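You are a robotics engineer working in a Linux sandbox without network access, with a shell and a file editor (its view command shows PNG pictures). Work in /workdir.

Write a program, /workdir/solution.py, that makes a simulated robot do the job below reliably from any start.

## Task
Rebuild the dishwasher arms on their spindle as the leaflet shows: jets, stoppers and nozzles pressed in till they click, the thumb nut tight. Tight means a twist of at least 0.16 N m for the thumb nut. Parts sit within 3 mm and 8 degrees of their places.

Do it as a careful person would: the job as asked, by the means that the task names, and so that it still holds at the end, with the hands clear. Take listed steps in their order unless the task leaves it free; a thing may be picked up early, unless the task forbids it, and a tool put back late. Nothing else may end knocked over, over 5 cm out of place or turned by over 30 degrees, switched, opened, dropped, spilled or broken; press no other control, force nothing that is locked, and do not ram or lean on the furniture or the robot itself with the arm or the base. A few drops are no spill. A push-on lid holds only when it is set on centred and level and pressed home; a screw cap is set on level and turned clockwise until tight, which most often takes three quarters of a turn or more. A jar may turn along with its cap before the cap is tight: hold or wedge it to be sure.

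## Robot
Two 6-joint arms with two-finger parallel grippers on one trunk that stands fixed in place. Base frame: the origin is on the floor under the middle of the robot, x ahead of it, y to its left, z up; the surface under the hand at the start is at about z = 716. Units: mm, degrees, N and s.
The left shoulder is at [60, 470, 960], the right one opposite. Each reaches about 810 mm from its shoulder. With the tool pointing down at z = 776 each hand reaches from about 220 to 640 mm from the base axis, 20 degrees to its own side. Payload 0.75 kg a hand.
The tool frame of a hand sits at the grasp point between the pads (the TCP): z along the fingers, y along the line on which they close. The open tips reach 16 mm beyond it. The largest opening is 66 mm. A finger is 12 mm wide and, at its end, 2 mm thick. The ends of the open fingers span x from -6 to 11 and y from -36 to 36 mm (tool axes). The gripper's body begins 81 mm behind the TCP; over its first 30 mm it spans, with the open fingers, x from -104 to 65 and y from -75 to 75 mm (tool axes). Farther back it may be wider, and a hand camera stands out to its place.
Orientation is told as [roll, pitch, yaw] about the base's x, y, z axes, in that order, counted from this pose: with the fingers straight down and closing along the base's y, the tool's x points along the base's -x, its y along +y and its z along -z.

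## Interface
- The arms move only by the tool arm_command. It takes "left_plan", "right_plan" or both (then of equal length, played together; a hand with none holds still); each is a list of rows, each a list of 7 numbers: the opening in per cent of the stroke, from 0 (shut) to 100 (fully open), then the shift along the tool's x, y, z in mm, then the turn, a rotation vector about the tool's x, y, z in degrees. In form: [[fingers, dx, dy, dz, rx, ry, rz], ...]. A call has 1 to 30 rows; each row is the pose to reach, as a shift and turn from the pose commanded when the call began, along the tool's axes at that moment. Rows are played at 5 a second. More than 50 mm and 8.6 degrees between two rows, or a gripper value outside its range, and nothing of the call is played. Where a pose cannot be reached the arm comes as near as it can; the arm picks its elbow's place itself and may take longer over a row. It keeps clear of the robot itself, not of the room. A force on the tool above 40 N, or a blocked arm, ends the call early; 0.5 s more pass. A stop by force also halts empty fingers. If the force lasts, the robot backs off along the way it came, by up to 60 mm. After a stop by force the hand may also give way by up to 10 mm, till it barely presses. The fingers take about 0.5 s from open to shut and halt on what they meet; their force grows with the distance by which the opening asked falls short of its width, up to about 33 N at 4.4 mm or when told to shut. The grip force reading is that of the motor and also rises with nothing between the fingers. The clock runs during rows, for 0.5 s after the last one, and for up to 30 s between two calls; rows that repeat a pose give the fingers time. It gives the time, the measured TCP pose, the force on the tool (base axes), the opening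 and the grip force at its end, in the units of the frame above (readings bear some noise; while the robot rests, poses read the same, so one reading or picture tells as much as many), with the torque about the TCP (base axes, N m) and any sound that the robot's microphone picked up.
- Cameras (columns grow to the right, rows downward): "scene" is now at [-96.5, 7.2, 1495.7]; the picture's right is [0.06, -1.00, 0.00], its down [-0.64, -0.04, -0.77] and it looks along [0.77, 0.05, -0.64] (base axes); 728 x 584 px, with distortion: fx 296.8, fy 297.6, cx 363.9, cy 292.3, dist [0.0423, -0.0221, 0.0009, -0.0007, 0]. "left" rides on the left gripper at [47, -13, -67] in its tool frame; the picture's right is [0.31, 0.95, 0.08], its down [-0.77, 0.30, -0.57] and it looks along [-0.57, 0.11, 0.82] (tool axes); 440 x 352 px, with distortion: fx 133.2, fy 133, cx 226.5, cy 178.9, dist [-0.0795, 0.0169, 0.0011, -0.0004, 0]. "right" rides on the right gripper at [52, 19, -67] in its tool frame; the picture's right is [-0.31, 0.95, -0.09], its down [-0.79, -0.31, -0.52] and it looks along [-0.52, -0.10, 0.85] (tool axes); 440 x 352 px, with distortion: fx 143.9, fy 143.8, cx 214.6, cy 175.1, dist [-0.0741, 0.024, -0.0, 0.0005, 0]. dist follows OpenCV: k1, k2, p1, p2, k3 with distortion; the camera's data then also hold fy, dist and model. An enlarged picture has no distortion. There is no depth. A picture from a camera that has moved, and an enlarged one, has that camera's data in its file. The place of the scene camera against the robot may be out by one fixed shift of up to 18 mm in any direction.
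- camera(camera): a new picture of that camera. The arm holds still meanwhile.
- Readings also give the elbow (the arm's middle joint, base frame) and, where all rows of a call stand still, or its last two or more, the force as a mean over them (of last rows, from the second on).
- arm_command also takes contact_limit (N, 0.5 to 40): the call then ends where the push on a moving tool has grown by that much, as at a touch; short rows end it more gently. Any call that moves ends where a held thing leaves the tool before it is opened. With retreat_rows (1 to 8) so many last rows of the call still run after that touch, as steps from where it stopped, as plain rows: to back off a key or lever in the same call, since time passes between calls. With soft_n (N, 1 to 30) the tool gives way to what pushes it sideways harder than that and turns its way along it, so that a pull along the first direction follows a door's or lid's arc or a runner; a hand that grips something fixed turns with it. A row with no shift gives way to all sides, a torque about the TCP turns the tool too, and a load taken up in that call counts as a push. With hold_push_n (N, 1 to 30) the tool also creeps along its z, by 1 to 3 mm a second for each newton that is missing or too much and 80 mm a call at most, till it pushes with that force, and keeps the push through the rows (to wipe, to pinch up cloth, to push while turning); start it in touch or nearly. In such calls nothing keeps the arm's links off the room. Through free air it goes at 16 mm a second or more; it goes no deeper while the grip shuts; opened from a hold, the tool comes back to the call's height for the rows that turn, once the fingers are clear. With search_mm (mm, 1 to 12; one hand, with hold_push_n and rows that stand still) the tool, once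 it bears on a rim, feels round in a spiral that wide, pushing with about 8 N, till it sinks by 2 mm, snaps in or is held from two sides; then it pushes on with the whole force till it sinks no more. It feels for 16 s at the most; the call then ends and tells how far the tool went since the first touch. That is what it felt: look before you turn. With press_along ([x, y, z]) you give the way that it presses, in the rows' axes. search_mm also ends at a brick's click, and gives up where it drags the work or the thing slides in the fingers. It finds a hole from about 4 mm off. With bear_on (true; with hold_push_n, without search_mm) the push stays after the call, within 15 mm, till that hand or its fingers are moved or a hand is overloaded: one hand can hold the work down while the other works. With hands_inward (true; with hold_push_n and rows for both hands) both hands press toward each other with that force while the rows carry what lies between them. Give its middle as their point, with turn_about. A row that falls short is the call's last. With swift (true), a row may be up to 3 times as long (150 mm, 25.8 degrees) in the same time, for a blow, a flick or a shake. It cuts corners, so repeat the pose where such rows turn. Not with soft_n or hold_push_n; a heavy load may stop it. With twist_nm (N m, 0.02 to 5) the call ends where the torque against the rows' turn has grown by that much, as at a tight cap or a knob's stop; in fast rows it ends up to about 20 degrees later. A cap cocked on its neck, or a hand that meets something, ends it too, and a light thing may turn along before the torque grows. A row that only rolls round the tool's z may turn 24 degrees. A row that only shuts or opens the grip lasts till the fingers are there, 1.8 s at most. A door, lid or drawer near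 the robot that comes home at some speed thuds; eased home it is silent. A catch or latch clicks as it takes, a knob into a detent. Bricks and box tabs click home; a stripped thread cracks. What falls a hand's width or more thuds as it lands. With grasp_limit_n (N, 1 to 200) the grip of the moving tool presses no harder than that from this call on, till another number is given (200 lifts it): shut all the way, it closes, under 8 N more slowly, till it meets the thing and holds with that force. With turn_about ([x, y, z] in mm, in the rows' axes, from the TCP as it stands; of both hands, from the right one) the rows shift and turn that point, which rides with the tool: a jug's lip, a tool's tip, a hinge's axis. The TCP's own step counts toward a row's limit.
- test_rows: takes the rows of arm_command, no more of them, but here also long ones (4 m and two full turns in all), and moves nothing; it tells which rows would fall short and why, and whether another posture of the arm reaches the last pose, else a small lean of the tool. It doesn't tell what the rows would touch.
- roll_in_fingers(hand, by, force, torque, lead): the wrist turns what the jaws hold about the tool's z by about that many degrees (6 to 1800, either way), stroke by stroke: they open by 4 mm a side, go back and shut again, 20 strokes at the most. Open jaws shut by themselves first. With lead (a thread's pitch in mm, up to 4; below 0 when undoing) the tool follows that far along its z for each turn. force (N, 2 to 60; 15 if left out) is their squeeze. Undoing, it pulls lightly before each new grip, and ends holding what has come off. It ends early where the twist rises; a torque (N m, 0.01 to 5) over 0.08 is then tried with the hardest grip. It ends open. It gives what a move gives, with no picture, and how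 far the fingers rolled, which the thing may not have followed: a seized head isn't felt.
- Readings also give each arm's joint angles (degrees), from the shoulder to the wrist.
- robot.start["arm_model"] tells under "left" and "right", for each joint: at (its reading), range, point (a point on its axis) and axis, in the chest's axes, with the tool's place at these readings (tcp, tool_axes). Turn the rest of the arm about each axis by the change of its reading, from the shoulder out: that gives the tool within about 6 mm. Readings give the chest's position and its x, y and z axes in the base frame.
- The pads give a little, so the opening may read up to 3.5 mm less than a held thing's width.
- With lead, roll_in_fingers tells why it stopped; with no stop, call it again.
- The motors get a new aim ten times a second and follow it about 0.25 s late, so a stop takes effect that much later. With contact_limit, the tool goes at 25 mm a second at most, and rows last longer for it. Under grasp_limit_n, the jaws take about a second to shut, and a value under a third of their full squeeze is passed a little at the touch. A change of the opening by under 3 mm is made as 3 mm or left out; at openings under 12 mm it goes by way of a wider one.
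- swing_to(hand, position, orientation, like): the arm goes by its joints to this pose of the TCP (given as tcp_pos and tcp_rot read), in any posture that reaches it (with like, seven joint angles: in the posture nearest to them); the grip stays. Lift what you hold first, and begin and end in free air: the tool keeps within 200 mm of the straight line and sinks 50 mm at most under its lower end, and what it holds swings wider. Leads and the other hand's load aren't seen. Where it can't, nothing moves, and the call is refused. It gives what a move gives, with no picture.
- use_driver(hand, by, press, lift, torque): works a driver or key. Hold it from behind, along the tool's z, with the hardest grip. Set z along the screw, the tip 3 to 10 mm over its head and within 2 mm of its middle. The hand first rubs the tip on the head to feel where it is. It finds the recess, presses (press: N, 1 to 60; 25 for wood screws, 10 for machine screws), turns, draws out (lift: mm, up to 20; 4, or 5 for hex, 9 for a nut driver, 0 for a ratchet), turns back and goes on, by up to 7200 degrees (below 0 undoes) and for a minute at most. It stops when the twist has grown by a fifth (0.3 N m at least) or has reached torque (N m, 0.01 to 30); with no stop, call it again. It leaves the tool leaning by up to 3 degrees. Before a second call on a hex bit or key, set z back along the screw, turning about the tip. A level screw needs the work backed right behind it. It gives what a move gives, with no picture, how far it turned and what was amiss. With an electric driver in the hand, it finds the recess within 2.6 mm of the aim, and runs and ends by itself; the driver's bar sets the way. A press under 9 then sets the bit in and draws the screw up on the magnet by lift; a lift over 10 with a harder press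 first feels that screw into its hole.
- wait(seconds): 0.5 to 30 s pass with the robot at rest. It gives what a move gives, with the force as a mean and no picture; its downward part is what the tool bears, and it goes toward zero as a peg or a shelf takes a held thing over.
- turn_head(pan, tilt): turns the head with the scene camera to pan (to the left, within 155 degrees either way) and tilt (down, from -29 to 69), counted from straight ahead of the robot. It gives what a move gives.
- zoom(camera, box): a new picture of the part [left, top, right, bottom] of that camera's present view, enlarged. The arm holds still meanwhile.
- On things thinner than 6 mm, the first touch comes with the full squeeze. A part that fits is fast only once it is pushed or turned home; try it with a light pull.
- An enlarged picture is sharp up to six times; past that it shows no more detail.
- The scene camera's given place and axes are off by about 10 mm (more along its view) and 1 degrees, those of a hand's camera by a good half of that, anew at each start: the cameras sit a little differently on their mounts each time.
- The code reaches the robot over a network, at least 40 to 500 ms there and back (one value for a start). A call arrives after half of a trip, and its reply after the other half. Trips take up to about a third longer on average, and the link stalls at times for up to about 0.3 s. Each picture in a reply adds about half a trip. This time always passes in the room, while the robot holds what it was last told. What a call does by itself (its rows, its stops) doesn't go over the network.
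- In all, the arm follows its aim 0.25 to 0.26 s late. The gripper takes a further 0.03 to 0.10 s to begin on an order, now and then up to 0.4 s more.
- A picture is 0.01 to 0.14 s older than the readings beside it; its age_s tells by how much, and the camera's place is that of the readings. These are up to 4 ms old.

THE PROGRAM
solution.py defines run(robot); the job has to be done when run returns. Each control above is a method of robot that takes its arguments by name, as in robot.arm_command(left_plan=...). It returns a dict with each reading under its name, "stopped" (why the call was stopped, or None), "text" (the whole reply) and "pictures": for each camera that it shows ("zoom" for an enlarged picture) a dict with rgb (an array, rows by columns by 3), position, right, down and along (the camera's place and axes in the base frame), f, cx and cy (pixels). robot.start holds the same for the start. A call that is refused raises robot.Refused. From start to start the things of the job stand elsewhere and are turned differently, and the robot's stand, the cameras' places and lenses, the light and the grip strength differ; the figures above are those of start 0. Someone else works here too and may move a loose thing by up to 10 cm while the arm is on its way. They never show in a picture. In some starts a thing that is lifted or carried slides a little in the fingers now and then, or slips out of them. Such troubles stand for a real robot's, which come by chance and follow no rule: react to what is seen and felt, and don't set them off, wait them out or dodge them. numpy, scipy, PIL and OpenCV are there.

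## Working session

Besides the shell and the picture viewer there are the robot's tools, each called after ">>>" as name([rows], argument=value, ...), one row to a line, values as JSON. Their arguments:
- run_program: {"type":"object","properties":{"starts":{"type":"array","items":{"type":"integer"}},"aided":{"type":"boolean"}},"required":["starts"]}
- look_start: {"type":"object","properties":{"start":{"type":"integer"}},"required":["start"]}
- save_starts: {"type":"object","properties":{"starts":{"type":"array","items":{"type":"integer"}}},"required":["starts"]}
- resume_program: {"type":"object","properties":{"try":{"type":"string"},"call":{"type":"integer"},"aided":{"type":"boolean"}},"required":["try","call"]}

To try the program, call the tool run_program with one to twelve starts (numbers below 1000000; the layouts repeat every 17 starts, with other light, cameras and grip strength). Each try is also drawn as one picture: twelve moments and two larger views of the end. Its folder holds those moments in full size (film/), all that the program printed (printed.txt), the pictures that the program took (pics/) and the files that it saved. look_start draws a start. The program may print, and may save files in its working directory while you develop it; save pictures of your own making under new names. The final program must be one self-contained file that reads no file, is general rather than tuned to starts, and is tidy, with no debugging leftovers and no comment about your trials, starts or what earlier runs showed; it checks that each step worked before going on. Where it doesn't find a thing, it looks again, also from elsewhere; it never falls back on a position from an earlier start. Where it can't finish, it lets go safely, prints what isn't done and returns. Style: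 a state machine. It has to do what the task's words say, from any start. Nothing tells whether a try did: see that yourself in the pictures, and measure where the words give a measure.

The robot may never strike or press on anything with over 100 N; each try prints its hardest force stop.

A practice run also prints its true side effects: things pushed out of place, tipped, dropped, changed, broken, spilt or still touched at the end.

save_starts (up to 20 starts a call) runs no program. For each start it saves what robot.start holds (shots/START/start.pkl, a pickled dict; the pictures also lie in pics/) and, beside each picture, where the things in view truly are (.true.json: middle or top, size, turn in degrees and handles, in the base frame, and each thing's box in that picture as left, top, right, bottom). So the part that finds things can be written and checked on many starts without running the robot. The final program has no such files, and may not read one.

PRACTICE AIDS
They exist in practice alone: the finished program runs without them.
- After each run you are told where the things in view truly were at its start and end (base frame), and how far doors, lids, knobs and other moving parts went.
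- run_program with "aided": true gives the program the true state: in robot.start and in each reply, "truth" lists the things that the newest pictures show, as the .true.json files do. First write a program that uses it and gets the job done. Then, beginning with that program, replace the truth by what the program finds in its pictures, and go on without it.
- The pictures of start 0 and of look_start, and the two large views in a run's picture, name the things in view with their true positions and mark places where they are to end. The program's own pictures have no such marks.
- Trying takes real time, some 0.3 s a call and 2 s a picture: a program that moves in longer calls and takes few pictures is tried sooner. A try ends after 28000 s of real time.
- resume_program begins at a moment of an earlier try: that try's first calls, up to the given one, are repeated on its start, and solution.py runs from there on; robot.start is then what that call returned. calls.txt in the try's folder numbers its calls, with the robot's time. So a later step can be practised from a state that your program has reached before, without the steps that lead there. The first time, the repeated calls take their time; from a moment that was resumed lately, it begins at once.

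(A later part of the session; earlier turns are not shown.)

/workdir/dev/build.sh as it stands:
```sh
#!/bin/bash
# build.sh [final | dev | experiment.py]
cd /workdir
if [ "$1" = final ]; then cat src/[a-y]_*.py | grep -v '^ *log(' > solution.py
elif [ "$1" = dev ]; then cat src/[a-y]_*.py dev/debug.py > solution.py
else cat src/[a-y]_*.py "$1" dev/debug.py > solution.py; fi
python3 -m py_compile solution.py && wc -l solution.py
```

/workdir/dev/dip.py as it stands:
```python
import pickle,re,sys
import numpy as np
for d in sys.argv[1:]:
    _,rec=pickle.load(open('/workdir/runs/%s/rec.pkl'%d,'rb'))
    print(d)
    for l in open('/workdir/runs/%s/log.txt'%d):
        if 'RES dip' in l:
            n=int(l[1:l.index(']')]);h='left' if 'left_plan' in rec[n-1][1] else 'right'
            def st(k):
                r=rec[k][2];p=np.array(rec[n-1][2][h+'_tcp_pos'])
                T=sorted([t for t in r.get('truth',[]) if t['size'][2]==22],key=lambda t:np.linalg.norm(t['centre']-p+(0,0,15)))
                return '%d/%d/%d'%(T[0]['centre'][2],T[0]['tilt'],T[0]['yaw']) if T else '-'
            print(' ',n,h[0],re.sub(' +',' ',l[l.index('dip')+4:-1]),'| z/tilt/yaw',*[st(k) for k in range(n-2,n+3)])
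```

>>> run_program(starts=[3011,13,141421], aided=true)

```text
start 3011: the program ran to its end; ended at 2135 s after 2095 calls; force stops 0; side effects: none; picture: runs/077_start3011/film.png
truly, at the start (base frame, mm): thrust washer middle [486.0, 52.0, 723.0], turned -82.0 degrees; wash arm middle [608.0, -208.0, 733.0], turned -92.0 degrees; spacer bush middle [647.0, 81.0, 728.0], turned -67.0 degrees; rinse arm middle [545.0, -173.0, 730.0], turned -96.0 degrees; wash jet middle [344.0, 122.0, 737.0], turned 115.0 degrees; wash jet middle [361.0, 81.0, 737.0], turned -139.0 degrees; wash jet middle [386.0, 139.0, 737.0], turned -62.0 degrees; wash jet middle [403.0, 98.0, 737.0], turned 23.0 degrees; wash jet middle [427.0, 156.0, 737.0], turned 4.0 degrees; wash jet middle [363.0, -438.0, 737.0], turned -83.0 degrees; clean-out stopper middle [393.0, -404.0, 737.0], turned -67.0 degrees; clean-out stopper middle [426.0, -433.0, 737.0], turned -170.0 degrees; rinse nozzle middle [444.0, 115.0, 737.0], turned -142.0 degrees; rinse nozzle middle [367.0, -501.0, 737.0], turned -173.0 degrees; rinse nozzle middle [334.0, -472.0, 737.0], turned 155.0 degrees; rinse nozzle middle [397.0, -467.0, 737.0], turned 88.0 degrees
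truly, at the end (base frame, mm): thrust washer middle [465.0, -178.0, 758.0], turned -119.0 degrees; wash arm middle [464.0, -179.0, 774.0], turned -95.0 degrees; spacer bush middle [464.0, -179.0, 795.0], turned 120.0 degrees; rinse arm middle [464.0, -179.0, 813.0], turned -95.0 degrees; wash jet middle [459.0, -234.0, 783.0], turned 105.0 degrees; wash jet middle [456.0, -273.0, 782.0], turned -173.0 degrees; wash jet middle [472.0, -84.0, 782.0], turned -120.0 degrees; wash jet middle [469.0, -124.0, 782.0], turned -51.0 degrees; wash jet middle [476.0, -44.0, 782.0], turned -51.0 degrees; wash jet middle [452.0, -313.0, 782.0], turned -52.0 degrees; clean-out stopper middle [449.0, -352.0, 782.0], turned 2.0 degrees; clean-out stopper middle [479.0, -5.0, 782.0], turned -111.0 degrees; rinse nozzle middle [476.0, -39.0, 821.0], turned 163.0 degrees; rinse nozzle middle [471.0, -104.0, 821.0], turned -120.0 degrees; rinse nozzle middle [453.0, -319.0, 821.0], turned -171.0 degrees; rinse nozzle middle [458.0, -254.0, 820.0], turned 112.0 degrees
The spray arms are rebuilt.

start 13: the program ran to its end; ended at 2748 s after 2016 calls; force stops 0; side effects: none; picture: runs/077_start13/film.png
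truly, at the start (base frame, mm): thrust washer middle [635.0, 89.0, 730.0], turned -109.0 degrees; wash arm middle [555.0, -173.0, 740.0], turned -84.0 degrees; spacer bush middle [496.0, -478.0, 735.0], turned -111.0 degrees; rinse arm middle [626.0, -174.0, 737.0], turned -80.0 degrees; wash jet middle [463.0, 78.0, 744.0], turned -47.0 degrees; wash jet middle [367.0, -330.0, 745.0], turned -148.0 degrees; wash jet middle [407.0, 107.0, 744.0], turned 89.0 degrees; wash jet middle [420.0, 65.0, 744.0], turned 163.0 degrees; wash jet middle [311.0, -360.0, 744.0], turned 149.0 degrees; wash jet middle [324.0, -318.0, 744.0], turned 90.0 degrees; clean-out stopper middle [410.0, -343.0, 744.0], turned 57.0 degrees; clean-out stopper middle [398.0, -385.0, 744.0], turned -157.0 degrees; rinse nozzle middle [355.0, -373.0, 744.0], turned -84.0 degrees; rinse nozzle middle [450.0, 120.0, 744.0], turned 122.0 degrees; rinse nozzle middle [364.0, 94.0, 744.0], turned 169.0 degrees; rinse nozzle middle [377.0, 52.0, 744.0], turned -87.0 degrees
truly, at the end (base frame, mm): thrust washer middle [482.0, -162.0, 765.0], turned 88.0 degrees; wash arm middle [483.0, -162.0, 781.0], turned -94.0 degrees; spacer bush middle [482.0, -162.0, 802.0], turned -83.0 degrees; rinse arm middle [483.0, -161.0, 820.0], turned -94.0 degrees; wash jet middle [489.0, -68.0, 789.0], turned -89.0 degrees; wash jet middle [479.0, -217.0, 789.0], turned 81.0 degrees; wash jet middle [492.0, -28.0, 789.0], turned 40.0 degrees; wash jet middle [486.0, -107.0, 789.0], turned 125.0 degrees; wash jet middle [476.0, -257.0, 789.0], turned -59.0 degrees; wash jet middle [474.0, -297.0, 789.0], turned -168.0 degrees; clean-out stopper middle [494.0, 11.0, 789.0], turned -165.0 degrees; clean-out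 stopper middle [471.0, -336.0, 789.0], turned -19.0 degrees; rinse nozzle middle [474.0, -301.0, 828.0], turned -68.0 degrees; rinse nozzle middle [492.0, -21.0, 828.0], turned 72.0 degrees; rinse nozzle middle [488.0, -86.0, 828.0], turned 163.0 degrees; rinse nozzle middle [478.0, -236.0, 828.0], turned -101.0 degrees
The spray arms are rebuilt.

start 141421: the program ran to its end; ended at 2330 s after 1885 calls; force stops 0; side effects: none; picture: runs/077_start141421/film.png
truly, at the start (base frame, mm): thrust washer middle [519.0, 42.0, 722.0], turned -114.0 degrees; wash arm middle [545.0, -168.0, 732.0], turned -106.0 degrees; spacer bush middle [510.0, -421.0, 727.0], turned -126.0 degrees; rinse arm middle [617.0, -176.0, 729.0], turned -100.0 degrees; wash jet middle [402.0, 160.0, 736.0], turned 60.0 degrees; wash jet middle [397.0, -405.0, 736.0], turned -38.0 degrees; wash jet middle [435.0, 129.0, 736.0], turned 96.0 degrees; wash jet middle [346.0, -369.0, 736.0], turned -159.0 degrees; wash jet middle [353.0, -412.0, 736.0], turned -128.0 degrees; wash jet middle [390.0, -362.0, 736.0], turned 84.0 degrees; clean-out stopper middle [434.0, -354.0, 736.0], turned 27.0 degrees; clean-out stopper middle [442.0, -398.0, 736.0], turned -160.0 degrees; rinse nozzle middle [404.0, 97.0, 736.0], turned -114.0 degrees; rinse nozzle middle [467.0, 98.0, 736.0], turned -33.0 degrees; rinse nozzle middle [437.0, 66.0, 736.0], turned -24.0 degrees; rinse nozzle middle [372.0, 128.0, 736.0], turned -158.0 degrees
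truly, at the end (base frame, mm): thrust washer middle [466.0, -160.0, 757.0], turned -179.0 degrees; wash arm middle [466.0, -160.0, 773.0], turned 85.0 degrees; spacer bush middle [466.0, -160.0, 794.0], turned -111.0 degrees; rinse arm middle [465.0, -160.0, 812.0], turned -95.0 degrees; wash jet middle [478.0, -26.0, 781.0], turned 83.0 degrees; wash jet middle [471.0, -105.0, 781.0], turned 33.0 degrees; wash jet middle [474.0, -65.0, 781.0], turned 7.0 degrees; wash jet middle [454.0, -295.0, 781.0], turned -76.0 degrees; wash jet middle [457.0, -255.0, 781.0], turned 4.0 degrees; wash jet middle [461.0, -215.0, 781.0], turned -80.0 degrees; clean-out stopper middle [481.0, 13.0, 781.0], turned 147.0 degrees; clean-out stopper middle [450.0, -333.0, 781.0], turned -65.0 degrees; rinse nozzle middle [472.0, -85.0, 820.0], turned -125.0 degrees; rinse nozzle middle [458.0, -234.0, 820.0], turned -126.0 degrees; rinse nozzle middle [453.0, -299.0, 820.0], turned -43.0 degrees; rinse nozzle middle [478.0, -20.0, 820.0], turned -172.0 degrees
The spray arms are rebuilt.
```

```bash
cd /workdir && R=$(ls runs | tail -3); python3 dev/dip.py $R; P="TROUBLE\|Error" dev/ov $R; dev/build.sh final
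```

```text
077_start13
  507 r -3.1 [ -0. 1. -13.] | z/tilt/yaw 790/1/-167 792/2/-167 793/2/-166 789/0/-166 789/0/-166
  601 r -3.2 [ 4. 2. -11.] | z/tilt/yaw 790/1/-59 793/2/-59 792/2/-59 790/0/-59 789/0/-59
  680 r -2.8 [ 4. 4. -14.] | z/tilt/yaw 791/2/77 792/2/77 791/2/78 789/0/78 789/0/78
  781 r -2.1 [ 12. 9. -11.] | z/tilt/yaw 790/1/122 791/1/122 790/1/123 789/0/123 789/0/123
  875 r -3.2 [ 4. 4. -10.] | z/tilt/yaw 791/2/-90 793/2/-90 793/2/-90 790/0/-90 789/0/-90
  976 r -2.3 [ -1. -1. -11.] | z/tilt/yaw 790/1/39 792/2/40 792/2/40 790/0/40 789/0/40
  1032 r -4.1 [ 3. 2. -10.] | z/tilt/yaw 781/3/-21 794/2/-20 794/1/-19 790/0/-19 789/0/-19
  1099 l -3.4 [ 11. -13. -9.] | z/tilt/yaw 789/1/-164 793/1/-164 793/2/-164 790/0/-164 789/0/-164
  1336 r -4.1 [ 1. 1. -10.] | z/tilt/yaw 829/4/-76 831/4/-76 831/4/-76 828/5/-76 828/5/-76
  1398 r -2.0 [ 4. 5. -10.] | z/tilt/yaw 822/9/-112 828/7/-112 828/7/-112 828/6/-112 828/6/-112
  1451 r -2.7 [ 2. 2. -10.] | z/tilt/yaw 828/4/154 830/4/154 830/4/154 828/5/154 828/5/154
  1544 r -4.5 [10. 10. -6.] | z/tilt/yaw 814/7/63 832/3/63 833/2/63 828/4/62 828/4/62
077_start141421
  422 r -2.4 [ 1. 2. -12.] | z/tilt/yaw 782/1/-77 783/0/-77 783/1/-76 781/0/-76 781/0/-76
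  518 r -2.4 [ 1. 2. -12.] | z/tilt/yaw 781/1/1 784/1/2 784/2/2 781/0/2 781/0/2
  603 r -3.0 [ 1. 3. -14.] | z/tilt/yaw 782/0/-85 783/1/-87 783/1/-88 781/0/-88 781/0/-88
  684 r -2.3 [ 6. 6. -10.] | z/tilt/yaw 782/1/26 783/1/26 782/2/27 781/0/27 781/0/27
  788 r -2.6 [ 2. 4. -12.] | z/tilt/yaw 782/1/2 783/1/2 784/1/2 781/0/3 781/0/3
  850 l -2.5 [ 7. -8. -11.] | z/tilt/yaw 782/1/78 782/1/78 782/2/79 781/0/79 781/0/79
  907 r -2.5 [ -1. 1. -12.] | z/tilt/yaw 783/1/-69 784/1/-69 784/2/-69 781/0/-69 781/0/-69
  983 l -2.4 [ -2. 1. -11.] | z/tilt/yaw 781/1/144 783/1/144 783/2/144 781/0/144 781/0/144
  1204 r -3.0 [ -1. 0. -12.] | z/tilt/yaw 817/4/-45 821/4/-45 821/4/-45 820/4/-45 820/4/-45
  1305 r -2.3 [ -0. 1. -12.] | z/tilt/yaw 819/3/-130 820/3/-130 820/3/-130 820/3/-130 820/3/-130
  1379 r -2.8 [ -0. 1. -12.] | z/tilt/yaw 818/3/-126 821/2/-125 821/2/-125 820/2/-124 820/2/-124
  1437 r -3.0 [10. 12. -8.] | z/tilt/yaw 820/4/-170 822/4/-170 822/4/-170 820/4/-170 820/4/-170
077_start3011
  517 r -2.3 [ 0. 2. -14.] | z/tilt/yaw 780/2/-49 783/1/-49 783/1/-49 782/0/-49 782/0/-49
  594 r -2.0 [ -2. 1. -15.] | z/tilt/yaw 782/1/-173 783/1/-173 783/1/-172 782/0/-172 782/0/-172
  773 r -8.0 [ 0. 0. -9.] | z/tilt/yaw 783/2/99 789/2/99 789/2/99 783/0/99 783/0/99
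  875 r -2.0 [ 0. 1. -14.] | z/tilt/yaw 783/2/-52 783/2/-52 783/1/-51 782/0/-51 782/0/-51
  975 r -2.6 [ -0. -0. -12.] | z/tilt/yaw 782/2/-118 784/2/-118 784/2/-118 782/0/-118 782/0/-118
  1063 r -2.0 [ 12. 12. -10.] | z/tilt/yaw 781/1/-48 783/1/-48 783/1/-48 782/0/-48 782/0/-48
  1112 r -2.1 [ 1. 2. -11.] | z/tilt/yaw 774/3/4 784/0/5 784/1/5 782/0/5 782/0/5
  1170 r -2.7 [ 1. 1. -11.] | z/tilt/yaw 783/1/-107 784/1/-107 785/1/-107 782/0/-107 782/0/-107
  1446 r -3.2 [ -1. 0. -11.] | z/tilt/yaw 820/3/-178 823/3/-178 823/3/-178 821/3/-178 821/3/-178
  1502 r -2.0 [ -0. 2. -13.] | z/tilt/yaw 821/5/102 823/5/102 823/5/102 821/5/102 821/5/102
  1585 r -2.8 [ 0. 1. -12.] | z/tilt/yaw 821/4/-129 822/4/-129 823/4/-129 821/5/-129 821/5/-129
  1688 r -2.6 [ 0. 0. -10.] | z/tilt/yaw 820/3/156 822/3/156 823/3/156 821/3/156 821/3/156
077_start13: 57 T fingers missed the thrust washer|

077_start141421: 
077_start3011: 656 T fingers missed the jet|

2375 solution.py
```

```bash
cd /workdir && ls && ls dev src && wc -l solution.py && grep -n "lift_past_level" -n src/*.py && ls -d tries/077* runs/077* 2>/dev/null
```

```text
__pycache__
dev
pics
runs
shots
solution.py
src
start0
dev:
aim.py
an1.py
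an2.py
at.py
base0.py
build.sh
cf.py
clr.py
crop.py
data.py
debug.py
dip.py
ed.py
feas.py
fin.py
jd.py
jd2.py
jumps.py
kin0.py
lg
lib.py
lint.py
mc.py
mont.py
nb.py
off.py
off1.py
off2.py
off3.py
off4.py
off5.py
off6.py
ortho0.py
ov
pic.py
pk.py
pl.py
pr.py
pre1.py
reach.py
reach2.py
reach3.py
rel.py
replay.py
resume.sh
rg.py
rp.py
rub.py
sid.py
sm
snap.py
st.py
st2.py
st3.py
stray.py
sts
sv.py
t1.py
t10.py
t11.py
t12.py
t13.py
t14.py
t15.py
t16.py
t17.py
t2.py
t3.py
t4.py
t5.py
t6.py
t7.py
t8.py
t9.py
tr.py
u.py
variant.py
x1.py
x10.py
x11.py
x12.py
x13.py
x14.py
x15.py
x16.py
x17.py
x18.py
x19.py
x2.py
x20.py
x21.py
x22.py
x3.py
x4.py
x5.py
x6.py
x7.py
x8.py
x9.py
x90.py
x91.py
x92.py
xv.py

src:
a_geom.py
b_solids.py
c_kit.py
d_belief.py
e_view.py
f_chart.py
g_bench.py
h_hand.py
i_plan.py
j_moves.py
k_job.py
2375 solution.py
src/k_job.py:356:    def lift_past_level(self, place):
src/k_job.py:376:            self.lift_past_level(place)
runs/077_start13
runs/077_start141421
runs/077_start3011
```

```bash
cd /workdir && cat dev/dip.py && cat dev/fin.py && cat dev/build.sh
```

```text
import pickle,re,sys
import numpy as np
for d in sys.argv[1:]:
    _,rec=pickle.load(open('/workdir/runs/%s/rec.pkl'%d,'rb'))
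    print(d)
    for l in open('/workdir/runs/%s/log.txt'%d):
        if 'RES dip' in l:
            n=int(l[1:l.index(']')]);h='left' if 'left_plan' in rec[n-1][1] else 'right'
            def st(k):
                r=rec[k][2];p=np.array(rec[n-1][2][h+'_tcp_pos'])
                T=sorted([t for t in r.get('truth',[]) if t['size'][2]==22],key=lambda t:np.linalg.norm(t['centre']-p+(0,0,15)))
                return '%d/%d/%d'%(T[0]['centre'][2],T[0]['tilt'],T[0]['yaw']) if T else '-'
            print(' ',n,h[0],re.sub(' +',' ',l[l.index('dip')+4:-1]),'| z/tilt/yaw',*[st(k) for k in range(n-2,n+3)])
# fin.py PREFIX: recoveries and montages of final-build runs
import glob,re,sys
from PIL import Image,ImageDraw
import numpy as np
def grid(ims,n,name):
    w,h=ims[0].size;M=Image.new('RGB',(w*n,h*-(-len(ims)//n)))
    for i,im in enumerate(ims): M.paste(im,(i%n*w,i//n*h))
    M.save('/workdir/pics/%s.png'%name)
def lab(im,t): ImageDraw.Draw(im).text((3,3),t,fill=(255,0,255));return im
E,L,R=[],[],[]
for d in sorted(glob.glob('/workdir/runs/%s_*'%sys.argv[1])):
    t=d.split('start')[-1]
    C=[l.split() for l in open(d+'/calls.txt') if l[0].isdigit()]
    rec=[C[i][0] for i in range(len(C)-1) if C[i][3]==C[i+1][3]=='wait']
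    print(t,'recoveries at',rec,'pull waits',sum(c[3]=='wait' for c in C)-2*len(rec),[' '.join(c)[:90] for c in C if len(c)>4][:5])
    fs=sorted(glob.glob(d+'/pics/*.png'),key=lambda f:int(re.match(r'\d+',f.split('/')[-1])[0]))
    im=Image.open(fs[-1]).convert('RGB'); w,h=im.size
    E.append(lab(im.crop((0,int(h*.17),w,int(h*.77))).resize((400,193)),t))
    L.append(lab(Image.open(fs[8]).convert('RGB').crop((60,0,668,300)).resize((400,197)),t))
    F=sorted(glob.glob(d+'/film/*.png'))
    a,b=(Image.open(f).convert('RGB') for f in (F[1],F[-1]))
    b=b.resize(a.size)
    R.append(lab(Image.blend(a,b,.5).resize((728,584)).crop((130,190,530,380)),t))
grid(E,3,'ends');grid(L,3,'leaf');grid(R,3,'racks')
#!/bin/bash
# build.sh [final | dev | experiment.py]
cd /workdir
if [ "$1" = final ]; then cat src/[a-y]_*.py | grep -v '^ *log(' > solution.py
elif [ "$1" = dev ]; then cat src/[a-y]_*.py dev/debug.py > solution.py
else cat src/[a-y]_*.py "$1" dev/debug.py > solution.py; fi
python3 -m py_compile solution.py && wc -l solution.py
```

```bash
cd /workdir && cat src/k_job.py
```

```text
# ---------------------------------------------------------------- the job

SHAFT_TOP, STUD_TOP = 105, 113
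RELAY_COST, DRAWING_COST = 4, 29        # a plan that costs more may be worth a detour
ALIGNED, ASKEW = .7 * DEG, 20 * DEG     # how far the arms may be turned at the end, and before
TIPPING = {WASH_ARM: 2.5 * DEG, RINSE_ARM: 4.5 * DEG}     # on the spindle, under a push
PAST_LEVEL = 3                          # how far a plug lifts its arm before it is let go
LOOKOUTS = np.array(list(itertools.product((280, 460, 640), (-520, -330, -140, 50, 240), [0])))
ELBOW_ROOM = 90                         # a spray arm that is farther from a part is not in a hand's way
MOST_TROUBLES, MOST_VISITS = 12, 45     # for one part


class State(Enum):
    PREPARE = auto()        # getting ready
    CALIBRATE = auto()
    CHOOSE = auto()         # getting the next part
    DRAW_NEAR = auto()
    UNCOVER = auto()
    FETCH = auto()
    PASS_ON = auto()
    CLEAR_RACK = auto()     # drawing plugs that sit tight in their rack
    SHIFT_RACK = auto()
    STEADY_RACK = auto()
    LEAVE_RACK = auto()
    RETURN_RACK = auto()
    THREAD = auto()         # fitting the part
    INSERT = auto()
    PRESS = auto()
    POKE = auto()
    ALIGN = auto()
    SCREW = auto()
    TIGHTEN = auto()
    RECOVER = auto()        # after a trouble
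    BACK_OFF = auto()
    FREE_HANDS = auto()
    SEARCH = auto()
    PEER = auto()
    INSPECT = auto()
    FINISH = auto()         # the end
    DONE = auto()


class Job:
    """The state machine. Each state is a method that gives the next state; any trouble leads to RECOVER."""

    def __init__(self, robot):
        self.robot = robot
        self.bench = bench = Bench(robot)
        self.hands = self.puller, self.helper = Hand(bench, 'right'), Hand(bench, 'left')
        self.seats = [Seat(WASHER, bench.spindle, (0, 0, 35)),
                      Seat(WASH_ARM, bench.spindle, (0, 0, 41)),
                      *[Seat(JET, bench.wash_arm, (x, 0, 10)) for x in JET_HOLES],
                      *[Seat(STOPPER, bench.wash_arm, (x, 0, 10)) for x in STOPPER_HOLES],
                      Seat(BUSH, bench.spindle, (0, 0, 67)),
                      Seat(RINSE_ARM, bench.spindle, (0, 0, 83)),
                      *[Seat(NOZZLE, bench.rinse_arm, (x, 0, 6)) for x in NOZZLE_HOLES],
                      Seat(NUT, bench.spindle, (0, 0, 103))]
        self.fitted = {}        # seat: thing
        self.tight = set()      # (rack, kind of plug) that don't part by themselves
        self.homes = {}         # rack that was shifted: its first pose, and the web between its stoppers' holes
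        self.visits = Counter()     # of each state, since the last part was fitted
        self.twists = []
        self.seat = self.thing = self.origin = self.plan = self.failed = self.trouble = None
        self.state = State.PREPARE

    def run(self):
        while self.state is not State.DONE:
            self.visits[self.state] += 1
            try:
                self.state = getattr(self, self.state.name.lower())()
            except (Trouble, self.robot.Refused) as trouble:
                self.failed, self.trouble, self.state = self.state, str(trouble), State.RECOVER
            if self.visits[self.state] > MOST_VISITS:
                self.state = State.FINISH

    def open_seats(self):
        """The empty seats of the leaflet's present step."""
        seats = [seat for seat in self.seats if seat not in self.fitted]
        return [seat for seat in seats if seat.kind is seats[0].kind]

    def loose(self, kind):
        return [thing for thing in self.bench.all_of(kind) if thing not in self.fitted.values()]

    def fitted_arms(self):
        return [thing for thing in self.fitted.values() if thing.kind in ARMS]

    def idle(self):
        return [hand for hand in self.hands if not hand.anchor]

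    def prepare(self):
        """Takes the hands out of the view and finds the things."""
        for hand in self.hands:
            hand.swing(hand.home)
        self.bench.aim_head()
        self.bench.survey()
        return State.CALIBRATE

    def calibrate(self):
        """Has each hand learn its errors from a few looks at the nearest rack."""
        spots, relief = [rack.pose()[:3, 3] for rack in self.bench.all_of(RACK)], Relief(self.bench)
        for hand in self.hands if spots else ():
            spot = min(spots, key=lambda spot: length(spot - hand.shoulder()))
            hand.doubt()
            for height, lean, swing, opening in (130, 10, 0, 60), (100, 0, 0, 50), (70, 20, 35, 35), (60, 0, -35, 45):
                hand.opening = opening
                pose = pinching(spot + UP * height, hand.outward(spot) + swing * DEG, lean * DEG)
                pose = shifted(pose, turn(UP * hand.outward(spot))[:, 0] * (60 - height))
                if relief.crowding(pose, gripper_skin(STROKE)) == 0:
                    travel(hand, pose)
                    view = hand.view()
                    view.absorb(list(hand.fingers.values()))
                    view.lock_on(self.bench.known())
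            park(hand)
        return State.CHOOSE

    def choose(self):
        """Picks the next part in the leaflet's order, or what has to be done before it."""
        seats = self.open_seats()
        kind = seats[0].kind if seats else None
        if any(thing.doubts for thing in self.bench.known()):
            return State.INSPECT
        if self.homes and kind not in PLUGS and self.visits[State.RETURN_RACK] < 3:
            return State.RETURN_RACK
        if kind in (NUT, None):
            for hand in self.hands:
                park(hand)
            self.bench.check_arms()
        loose = self.loose(kind)
        stuck = [thing for thing in loose if (thing.parent, kind) in self.tight]
        skewed = self.skewed(ALIGNED if kind in (NUT, None) else ASKEW) and self.visits[State.ALIGN] < 12
        if self.helper.anchor and (skewed or not stuck):
            return State.LEAVE_RACK
        if skewed:
            return State.ALIGN
        if not seats:
            return State.FINISH
        if not loose or not self.bench.spindle.found:
            self.trouble = f'no {(SPINDLE if loose else kind).name} is in sight'
            return State.PEER if self.visits[State.SEARCH] else State.FREE_HANDS
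        for seat, thing in itertools.product(seats, loose):
            if thing.parent is seat.holder and abs(thing.local[0, 3] - seat.place[0]) < 5:      # it is in there already
                self.seat, self.thing = seat, thing
                return State.POKE if kind in PLUGS else State.TIGHTEN if kind is NUT else self.tick_off()
        self.thing = min(stuck or loose, key=lambda thing: thing.pose()[1, 3])
        if stuck and not self.helper.anchor:
            return State.CLEAR_RACK
        if kind is NUT:
            self.bench.check_nut(self.thing)
        return self.plan_carry()

    def plan_carry(self):
        """Plans to take the part to an empty seat or, where that is awkward, to a spot from which it is easy."""
        kind, relief, failures = self.thing.kind, Relief(self.bench, self.thing), self.visits[State.RECOVER]
        self.seat = min(self.open_seats(), key=lambda seat: apply(seat.holder.pose(), seat.place)[1])
        self.origin = start = self.thing.pose()
        hands, spot = self.idle(), frame(relief.free_spot(*(hand.shoulder() for hand in self.hands)))
        goals = spun(kind, self.seat.holder.pose() @ frame(self.seat.place))
        fitting = axial_grips if kind is NUT else grips
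        if start[2, 2] < .9:
            self.plan, self.seat = righting(hands, kind, start, spot[:3, 3], relief), None
        else:
            self.plan = best_plan(hands, kind, start, varied(fitting(kind, start), failures), goals, relief)
        log('PLAN', kind.name, self.seat.place if self.seat else (0, 0), round(self.plan.cost, 1), self.plan.hand and (self.plan.hand.name, round(lean_of(start @ self.plan.hold) / DEG)))
        if self.seat and self.plan.cost > RELAY_COST and kind not in ARMS:
            first = best_plan(hands, kind, start, varied(grips(kind, start), failures), spun(kind, spot), relief)
            second = best_plan(self.hands, kind, spot, fitting(kind, spot), goals, relief)
            if first.cost + second.cost + RELAY_COST <= self.plan.cost:
                self.plan, self.seat = first, None
                log('RELAY', round(first.cost, 1), round(second.cost, 1), first.hand.name, round(lean_of(start @ first.hold) / DEG), spot[:2, 3])
        if self.plan.cost > DRAWING_COST and kind in ARMS and self.visits[State.DRAW_NEAR] < 4:
            drawing = drawing_near(hands, kind, start, goals, relief)
            log('PLAN draw', round(drawing.cost, 1), drawing.hand and (drawing.goal - start)[:2, 3])
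            if drawing.cost < self.plan.cost:
                self.plan = drawing
                return State.DRAW_NEAR
        return State.FETCH if self.plan.hand else State.UNCOVER

    def draw_near(self):
        """Slides a spray arm that lies far out to where its hub is within reach."""
        shove(self.plan.hand, self.thing, self.plan.hold, steps_along(self.thing.pose(), self.plan.goal))
        return State.CHOOSE

    def uncover(self):
        """Turns the nearest of the fitted spray arms away from a part that no hand gets at."""
        spots = {arm: apply(inverse(arm.pose()), self.thing.pose()[:3, 3])[:2] for arm in self.fitted_arms()}
        gaps = {arm: length(np.maximum(np.abs(spot) - arm.kind.solids[0].high[:2], 0)) for arm, spot in spots.items()}
        log('RES uncover', {arm.kind.name: (spots[arm].round(), round(gaps[arm])) for arm in gaps})
        if min(gaps.values(), default=np.inf) > ELBOW_ROOM or self.visits[State.UNCOVER] % 5 == 0:
            raise Trouble(f'there is no way to grip the {self.thing.kind.name}')
        arm = min(gaps, key=gaps.get)
        sweep(self.idle(), arm, np.copysign(WIDEST_SWEEP, -spots[arm].prod()))
        return self.plan_carry()

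    def delivery(self):
        """The state that deals with the held part."""
        if not self.seat:
            return State.PASS_ON
        return State.INSERT if self.seat.kind in PLUGS else State.SCREW if self.seat.kind is NUT else State.THREAD

    def fetch(self):
        """Picks the part up. A plug that brings its rack along is set down again."""
        hand, thing, rack, seat = self.plan.hand, self.thing, self.thing.parent, self.thing.local
        park(hand.other())
        pick(hand, thing, self.plan.hold)
        if rack:
            if self.helper.anchor:
                self.helper.move(self.helper.pose(), push=20)
            if not (creeps_free if self.helper.anchor else comes_free)(hand, rack, seat):
                self.tight.add((rack, thing.kind))
                self.set_rack_down(hand, rack, seat)
                return State.CHOOSE
            rack.level(spread(1, 0, 0, 1))
        rise(hand, 25)
        return self.delivery()

    def set_rack_down(self, hand, rack, seat):
        plug = hand.held
        pose = plug.pose() @ inverse(seat)
        rack.put(None, flat(*pose[:2, 3], 0, yaw_of(pose)), spread(4, 0, 0, 4))
        hand.reset_trim()
        sink(hand, rack.pose() @ seat, 4)
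        insist(release(hand, rack, seat, spread(.5, 1, 1)))

    def plugs_in(self, rack, kind):
        return [thing for thing in self.bench.all_of(kind) if thing.parent is rack]

    def plan_aside(self, plugs):
        """Plans to stand one of the plugs from a rack on the bench, out of the way. Tells whether there is one."""
        for plug in plugs:
            relief, start = Relief(self.bench, plug), plug.pose()
            goals = [goal for siding in SIDINGS for goal in spun(plug.kind, frame(relief.free_spot(siding)))]
            self.plan = best_plan(self.hands, plug.kind, start, grips(plug.kind, start), goals, relief)
            log('RES clear', plug.kind.name, round(self.plan.cost, 1), self.plan.hand and self.plan.goal[:2, 3])
            if self.plan.hand and (plug.parent, plug.kind) not in self.tight:
                self.thing, self.seat = plug, None
                return True
        return False

    def clear_rack(self):
        """Gets a rack ready to be steadied by one stopper. Its loose plugs are stood aside, lest they be shaken out."""
        rack = self.thing.parent
        relief, plugs = Relief(self.bench, rack), self.plugs_in(rack, self.thing.kind)
        if self.plan_aside(self.plugs_in(rack, NOZZLE)):
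            return State.FETCH
        if station_cost(self.puller, self.helper, rack, rack.pose(), plugs, relief) == np.inf:
            return State.SHIFT_RACK
        anchor = steadying(self.helper, rack, rack.pose(), relief)[1]
        spare = [stopper for stopper in self.plugs_in(rack, STOPPER) if stopper is not anchor]
        return State.FETCH if self.plan_aside(spare) else State.STEADY_RACK

    def steady_rack(self):
        """Has one hand keep a rack down by a stopper, so that the other can draw the tight plugs."""
        rack, helper = self.thing.parent, self.helper
        _, anchor, hold = steadying(helper, rack, rack.pose(), Relief(self.bench, rack))
        park(self.puller)
        grasp(helper, anchor, hold)
        helper.anchor = anchor
        helper.move(helper.pose(), push=20)
        rack.unsettle(2)
        sight(helper, rack)
        return State.CHOOSE

    def shift_rack(self):
        """Takes a rack by a tight plug to where both hands get at it."""
        plug, rack, seat = self.thing, self.thing.parent, self.thing.local
        relief, around = Relief(self.bench, rack), Relief(self.bench, plug)
        choices = [(weakness, [grip]) for weakness, alike in grips(plug.kind, plug.pose()) for grip in alike]
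        plans = (best_plan(self.hands, plug.kind, plug.pose(), choices, [station @ seat], around)
                 for station in stations(self.puller, self.helper, rack, self.plugs_in(rack, plug.kind), relief))
        plan = next((plan for plan in plans if plan.hand), None)
        if not plan:
            raise Trouble('there is no room to work on the rack')
        web = np.mean([stopper.local[:3, 3] for stopper in self.plugs_in(rack, STOPPER)], 0) * AHEAD
        self.homes.setdefault(rack, (rack.pose(), web))
        park(plan.hand.other())
        pick(plan.hand, plug, plan.hold)
        way = ways(rack.pose(), plan.goal @ inverse(seat), relief)[0]
        rise(plan.hand, 4)
        slide(plan.hand, way, seat @ inverse(plug.offset()), 5)
        self.set_rack_down(plan.hand, rack, seat)
        return State.CHOOSE

    def leave_rack(self):
        """Lets go of the stopper by which a rack was steadied."""
        park(self.puller)
        let_go(self.helper)
        rise(self.helper, 25)
        park(self.helper)
        return State.CHOOSE

    def pass_on(self):
        """Sets the part down on a free spot."""
        hand, thing = self.plan.hand, self.thing
        with suppress(Lost):
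            bring(hand, lambda: self.plan.goal, 0)
        sink(hand, self.plan.goal, 2)
        place = thing.kind.resting(LEVEL @ thing.kind.spot(thing.pose()), self.plan.goal[:3, :3])
        insist(release(hand, None, place, spread(2, 0, 0, 4)))
        return State.CHOOSE

    def seated(self):
        """The part's pose on its holder when it is in its seat."""
        return flat(*self.seat.place, yaw_of(inverse(self.seat.holder.pose()) @ self.plan.goal))

    def tick_off(self):
        self.fitted[self.seat] = self.thing
        self.visits.clear()
        return State.CHOOSE

    def thread(self):
        """Lowers the part over the spindle."""
        hand, spindle, local = self.plan.hand, self.seat.holder, self.seated()
        bring(hand, lambda: spindle.pose() @ local, STUD_TOP - 3 - local[2, 3])
        centre(hand, lambda: spindle.pose() @ local, SHAFT_TOP + 2.3 - local[2, 3])
        rub_in(hand, spindle.pose() @ local, SHAFT_TOP - local[2, 3])
        if all(sink(hand, spindle.pose() @ local, push) > 3 for push in (8, 15)):
            raise Trouble(f'the {self.thing.kind.name} is stuck on the spindle')
        insist(release(hand, spindle, local, spread(.5, .5, .3, 3)))
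        return self.tick_off()

    def tipping(self):
        """How the arm gives way on the spindle when the seat is pushed down."""
        return turn(LEFT * np.sign(self.seat.place[0]) * TIPPING[self.seat.holder.kind])

    def tilted(self):
        """The plug's pose in its seat, leaning as the arm will."""
        return self.seat.holder.pose() @ frame(self.seat.place, self.tipping() @ self.seated()[:3, :3])

    def insert(self):
        """Sets the plug into its hole."""
        bring(self.plan.hand, self.tilted, STEM, self.seat.holder)
        centre(self.plan.hand, self.tilted, STEM)
        return State.PRESS

    def push_home(self, target, point):
        """Pushes the plug ever harder with a point of the tool, till it clicks. Gives how far it stands out."""
        hand, plug, arm = self.plan.hand, self.thing, self.seat.holder
        level, across, out = arm.offset(), arm.pose()[:3, 1], STEM
        arm.put(arm.parent, level @ frame(axes=self.tipping()), spread(.5, 1, 1, 2))
        hand.heard = ''
        for pushes in (4, 5, 8, 12), (16, 20, 24, 28, 31):
            for push in itertools.takewhile(lambda _: not hand.heard, pushes):
                target = shifted(target, UP * (apply(hand.pose(), point) - apply(target, point)))
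                hand.lower(target, point, np.outer(across, across) / 2, push=push)
            arm.loosen(spread(0, 0, .7, 1))
            plug.loosen(spread(.3, 1.5, 1))
            sight(hand)
            out = clearance(plug, arm, frame(self.seat.place))
            log('   push', push, hand.force, apply(inverse(arm.pose() @ frame(self.seat.place)), plug.pose()[:3, 3]).round(1), (arm.pose()[2, :2] / DEG).round(1), (plug.pose()[2, :2] / DEG).round(1))
            if hand.heard or out > STEM - 2:
                break
        arm.level(spread(.3, .2, .3, 2))
        log('RES pressed', push, round(out, 1), hand.heard)
        return 0 if hand.heard else out

    def lift_past_level(self, place):
        """Lifts the tipped arm by the held plug, so that it won't spring up against the fingertips as they open."""
        hand, level = self.plan.hand, self.seat.holder.pose() @ place
        target = hand.pose()
        for _ in range(4):
            short = (level - self.thing.pose())[2, 3] + PAST_LEVEL
            if short > 1:
                target = shifted(target, UP * short)
                hand.move(target, lifting=1)
                log('   lift', round(short, 1), hand.force.round())
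        log('RES dip', round((level - self.thing.pose())[2, 3], 1), hand.force.round())

    def press(self):
        """Pushes the held plug home. One that is in its hole but doesn't click is left for the fingertips."""
        hand, plug = self.plan.hand, self.thing
        out = self.push_home(self.tilted() @ inverse(plug.offset()), plug.offset()[:3, 3])
        if out > STEM - 2:
            raise Trouble(f'the {plug.kind.name} does not enter its hole')
        place = shifted(self.seated(), UP * max(out, 0))
        with suppress(Halted):
            self.lift_past_level(place)
        release(hand, self.seat.holder, place, spread(.3, .5, .5))
        return self.tick_off() if hand.heard else State.POKE

    def poke(self):
        """Pushes a plug that stands in its hole home with the shut fingers."""
        plug = self.thing
        holds = [pinching(UP * plug.kind.height, bearing, lean * DEG) @ frame(PINCH - TIP)
                 for bearing in BEARINGS for lean in (10, 20, 30, 40)]
        _, hand, hold, _ = self.plan = easiest(self.idle(), [plug.pose()], holds, 0, Relief(self.bench, plug))
        park(hand.other())
        hand.opening = 0
        approach(hand, lambda: plug.pose() @ hold, TIP, plug)
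        out = self.push_home(plug.pose() @ hold, TIP)
        rise(hand, 40)
        sight(hand, plug)
        if out > 1:
            raise Trouble(f'the {plug.kind.name} does not click')
        return self.tick_off()

    def screw(self):
        """Sets the nut on its stud and starts it on the thread, which a light pull proves."""
        hand, nut, spindle = self.plan.hand, self.thing, self.seat.holder
        yaw = yaw_of(wound_back(hand, self.plan.goal @ inverse(nut.offset())) @ nut.offset())

        def on_stud():
            return flat(*apply(spindle.pose(), UP * STUD_TOP), yaw)

        bring(hand, on_stud, 3)
        centre(hand, on_stud, 4)
        sink(hand, on_stud(), 2)
        with suppress(Halted):
            twirl(hand, self.twists, push=4)
        rise(hand, 10)
        nut.unsettle(3)
        sight(hand, nut)
        log('RES nut pulled', round(nut.pose()[2, 3], 1), hand.force)
        if nut.pose()[2, 3] > STUD_TOP + 4:
            raise Trouble('the thumb nut does not take the thread')
        release(hand, spindle, frame(UP * STUD_TOP), spread(.5, 2, 1))
        return State.TIGHTEN

    def tighten(self):
        """Gives the nut another stroke, or as much of one as makes it tight."""
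        hand, nut, spindle = self.plan.hand, self.thing, self.seat.holder
        height = nut.offset()[2, 3]
        pick(hand, nut, inverse(nut.pose()) @ wound_back(hand, axial_grip(NUT, shifted(nut.pose(), UP), 0)))
        twist = twirl(hand, self.twists, push=3 * (height > STUD_TOP - 2))
        release(hand, spindle, frame(UP * (height - PITCH * HALF_STROKE / np.pi)), spread(.5, 1, 1))
        log('RES nut at', nut.offset()[:3, 3])
        if twist < TIGHT or nut.offset()[2, 3] > SHAFT_TOP + 3.5:
            return State.TIGHTEN
        return self.tick_off()

    def return_rack(self):
        """Slides an emptied rack back toward where it stood, with the fingers in the stoppers' holes."""
        rack, (home, web) = next(iter(self.homes.items()))
        holds = [pinching(web + UP * pinch_height(RACK.grip[0], lean * DEG), bearing, lean * DEG)
                 for bearing in (0, np.pi) for lean in (0, 15)]
        hand, hold, way = homeward(self.hands, rack.pose(), home, holds, Relief(self.bench, rack))
        shove(hand, rack, hold, way)
        miss = gap(rack.pose(), home)
        log('RES rack back', (miss / MM_AND_DEGREES).round(1))
        if length(miss[:3]) < 33 and length(miss[3:]) < 12 * DEG:
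            del self.homes[rack]
        return State.CHOOSE

    def skewed(self, limit):
        """The spray arms that are turned from the spindle's plate by more than the limit, and how far."""
        skews = {arm: wrapped(yaw_of(arm.offset()), np.pi) for arm in self.fitted_arms()}
        return {arm: skew for arm, skew in skews.items() if abs(skew) > limit}

    def align(self):
        """Turns the spray arm that is most out of line toward its place."""
        arm, skew = max(self.skewed(0).items(), key=lambda item: abs(item[1]))
        log('RES skew', arm.kind.name, round(skew / DEG, 1))
        sweep(self.hands, arm, np.clip(-skew, -WIDEST_SWEEP, WIDEST_SWEEP))
        return State.CHOOSE

    def recover(self):
        """Takes stock after a step has failed."""
        for hand in self.hands:
            hand.wait(.5)
            hand.goal = hand.chain.angles(hand.aim)
        for arm in self.bench.wash_arm, self.bench.rinse_arm:
            if arm.parent is self.bench.spindle:
                arm.level(spread(.3, .2, .3, 4))
        carrying = any(hand.grips() for hand in self.hands)
        if carrying and self.failed in (State.THREAD, State.INSERT, State.PRESS, State.SCREW):
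            return State.BACK_OFF
        return State.FREE_HANDS

    def back_off(self):
        """Lifts the part clear to try again. Every third time, or if it has slid, it is set down for a new grip."""
        hand, thing, kind = self.plan.hand, self.thing, self.thing.kind
        clear = STUD_TOP if self.seat.holder is self.bench.spindle else self.seat.holder.pose()[2, 3] + 20
        rise(hand, max(clear - thing.pose()[2, 3], 0) + 20)
        thing.unsettle(3)
        slid = sight(hand, thing) or length((self.plan.hold @ thing.offset())[:3, 3]) > 8
        if slid or self.visits[State.BACK_OFF] % 3 == 0:
            self.seat = None
        relief = Relief(self.bench, thing)
        spot = relief.free_spot(*(hand.shoulder() for hand in self.hands))
        places = [self.origin] if kind in ARMS else [frame(spot), kind.resting(spot + UP * 3, thing.pose()[:3, :3])]
        holds, opening = [inverse(thing.offset())], kind.width + SPARE_OPENING
        for seat, place in [(self.seat, self.plan.goal)] * bool(self.seat) + [(None, place) for place in places]:
            with suppress(Trouble):
                self.plan, self.seat = easiest([hand], spun(kind, place), holds, opening, relief), seat
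                return self.delivery()
        raise Trouble(f'the {kind.name} sits askew in the fingers')

    def free_hands(self):
        """Takes the hands out of the way; one that steadies a rack goes last."""
        for hand in sorted(self.hands, key=lambda hand: bool(hand.anchor)):
            withdraw(hand)
        return State.SEARCH if self.visits[State.RECOVER] < MOST_TROUBLES else State.FINISH

    def search(self):
        """Looks the bench over. Every third time, the hands' errors and which plugs sit tight are learnt anew."""
        self.bench.survey(self.open_seats())
        if self.visits[State.SEARCH] % 3:
            return State.CHOOSE
        self.tight.clear()
        return State.CALIBRATE

    def peer(self):
        """Looks for what is missing with a hand's camera, each time farther from where it was last."""
        last = next(thing for thing in self.bench.things if not thing.found).pose()[:3, 3]
        racks, count = [rack.pose()[:3, 3] for rack in self.bench.all_of(RACK)], self.visits[State.PEER] - 1
        spots = sorted([*racks, *LOOKOUTS], key=lambda spot: length(spot - last))
        view = peer_at(self.hands, spots[count % len(spots)], 130, (0, 20, 40) if count < len(spots) else (25, 40))
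        self.bench.find([view], self.open_seats())
        return State.CHOOSE

    def inspect(self):
        """Makes sure how a fallen part lies, with a hand's camera and the scene camera together."""
        bench = self.bench
        thing = next(thing for thing in bench.known() if thing.doubts)
        spot, others, thing.doubts = thing.kind.spot(thing.pose()), thing.doubts, []
        far = bench.view_of(spot + thing.kind.corners)
        views = [far] * int(far.absorb([thing]).get(thing, 0) >= MATCH)
        thing.found = False
        views.append(peer_at(self.hands, spot, 70, (0, 20, 40)))
        thing = bench.choose(bench.ways_to_lie(thing.kind, [spot, *others]), views, FAIR_MATCH)
        log('RES inspected', thing and (thing.kind.name, thing.pose()[:3, 3], thing.pose()[:3, 2]))
        return State.CHOOSE

    def finish(self):
        """Takes the hands clear and tells what is left to do."""
        for hand in self.hands:
            with suppress(Trouble, self.robot.Refused):
                withdraw(hand)
        unfitted = Counter(seat.kind.name for seat in self.seats if seat not in self.fitted)
        undone = [f'{count} x {name} not fitted' for name, count in unfitted.items()]
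        undone += [f'the {arm.kind.name} is not in line' for arm in self.skewed(2 * ALIGNED)]
        undone += ['a rack is not back in its place'] * len(self.homes)
        if undone:
            print(f'Not done: {", ".join(undone)}. Last trouble: {self.trouble}.')
        else:
            print('The spray arms are rebuilt.')
        return State.DONE


def run(robot):
    Job(robot).run()
```

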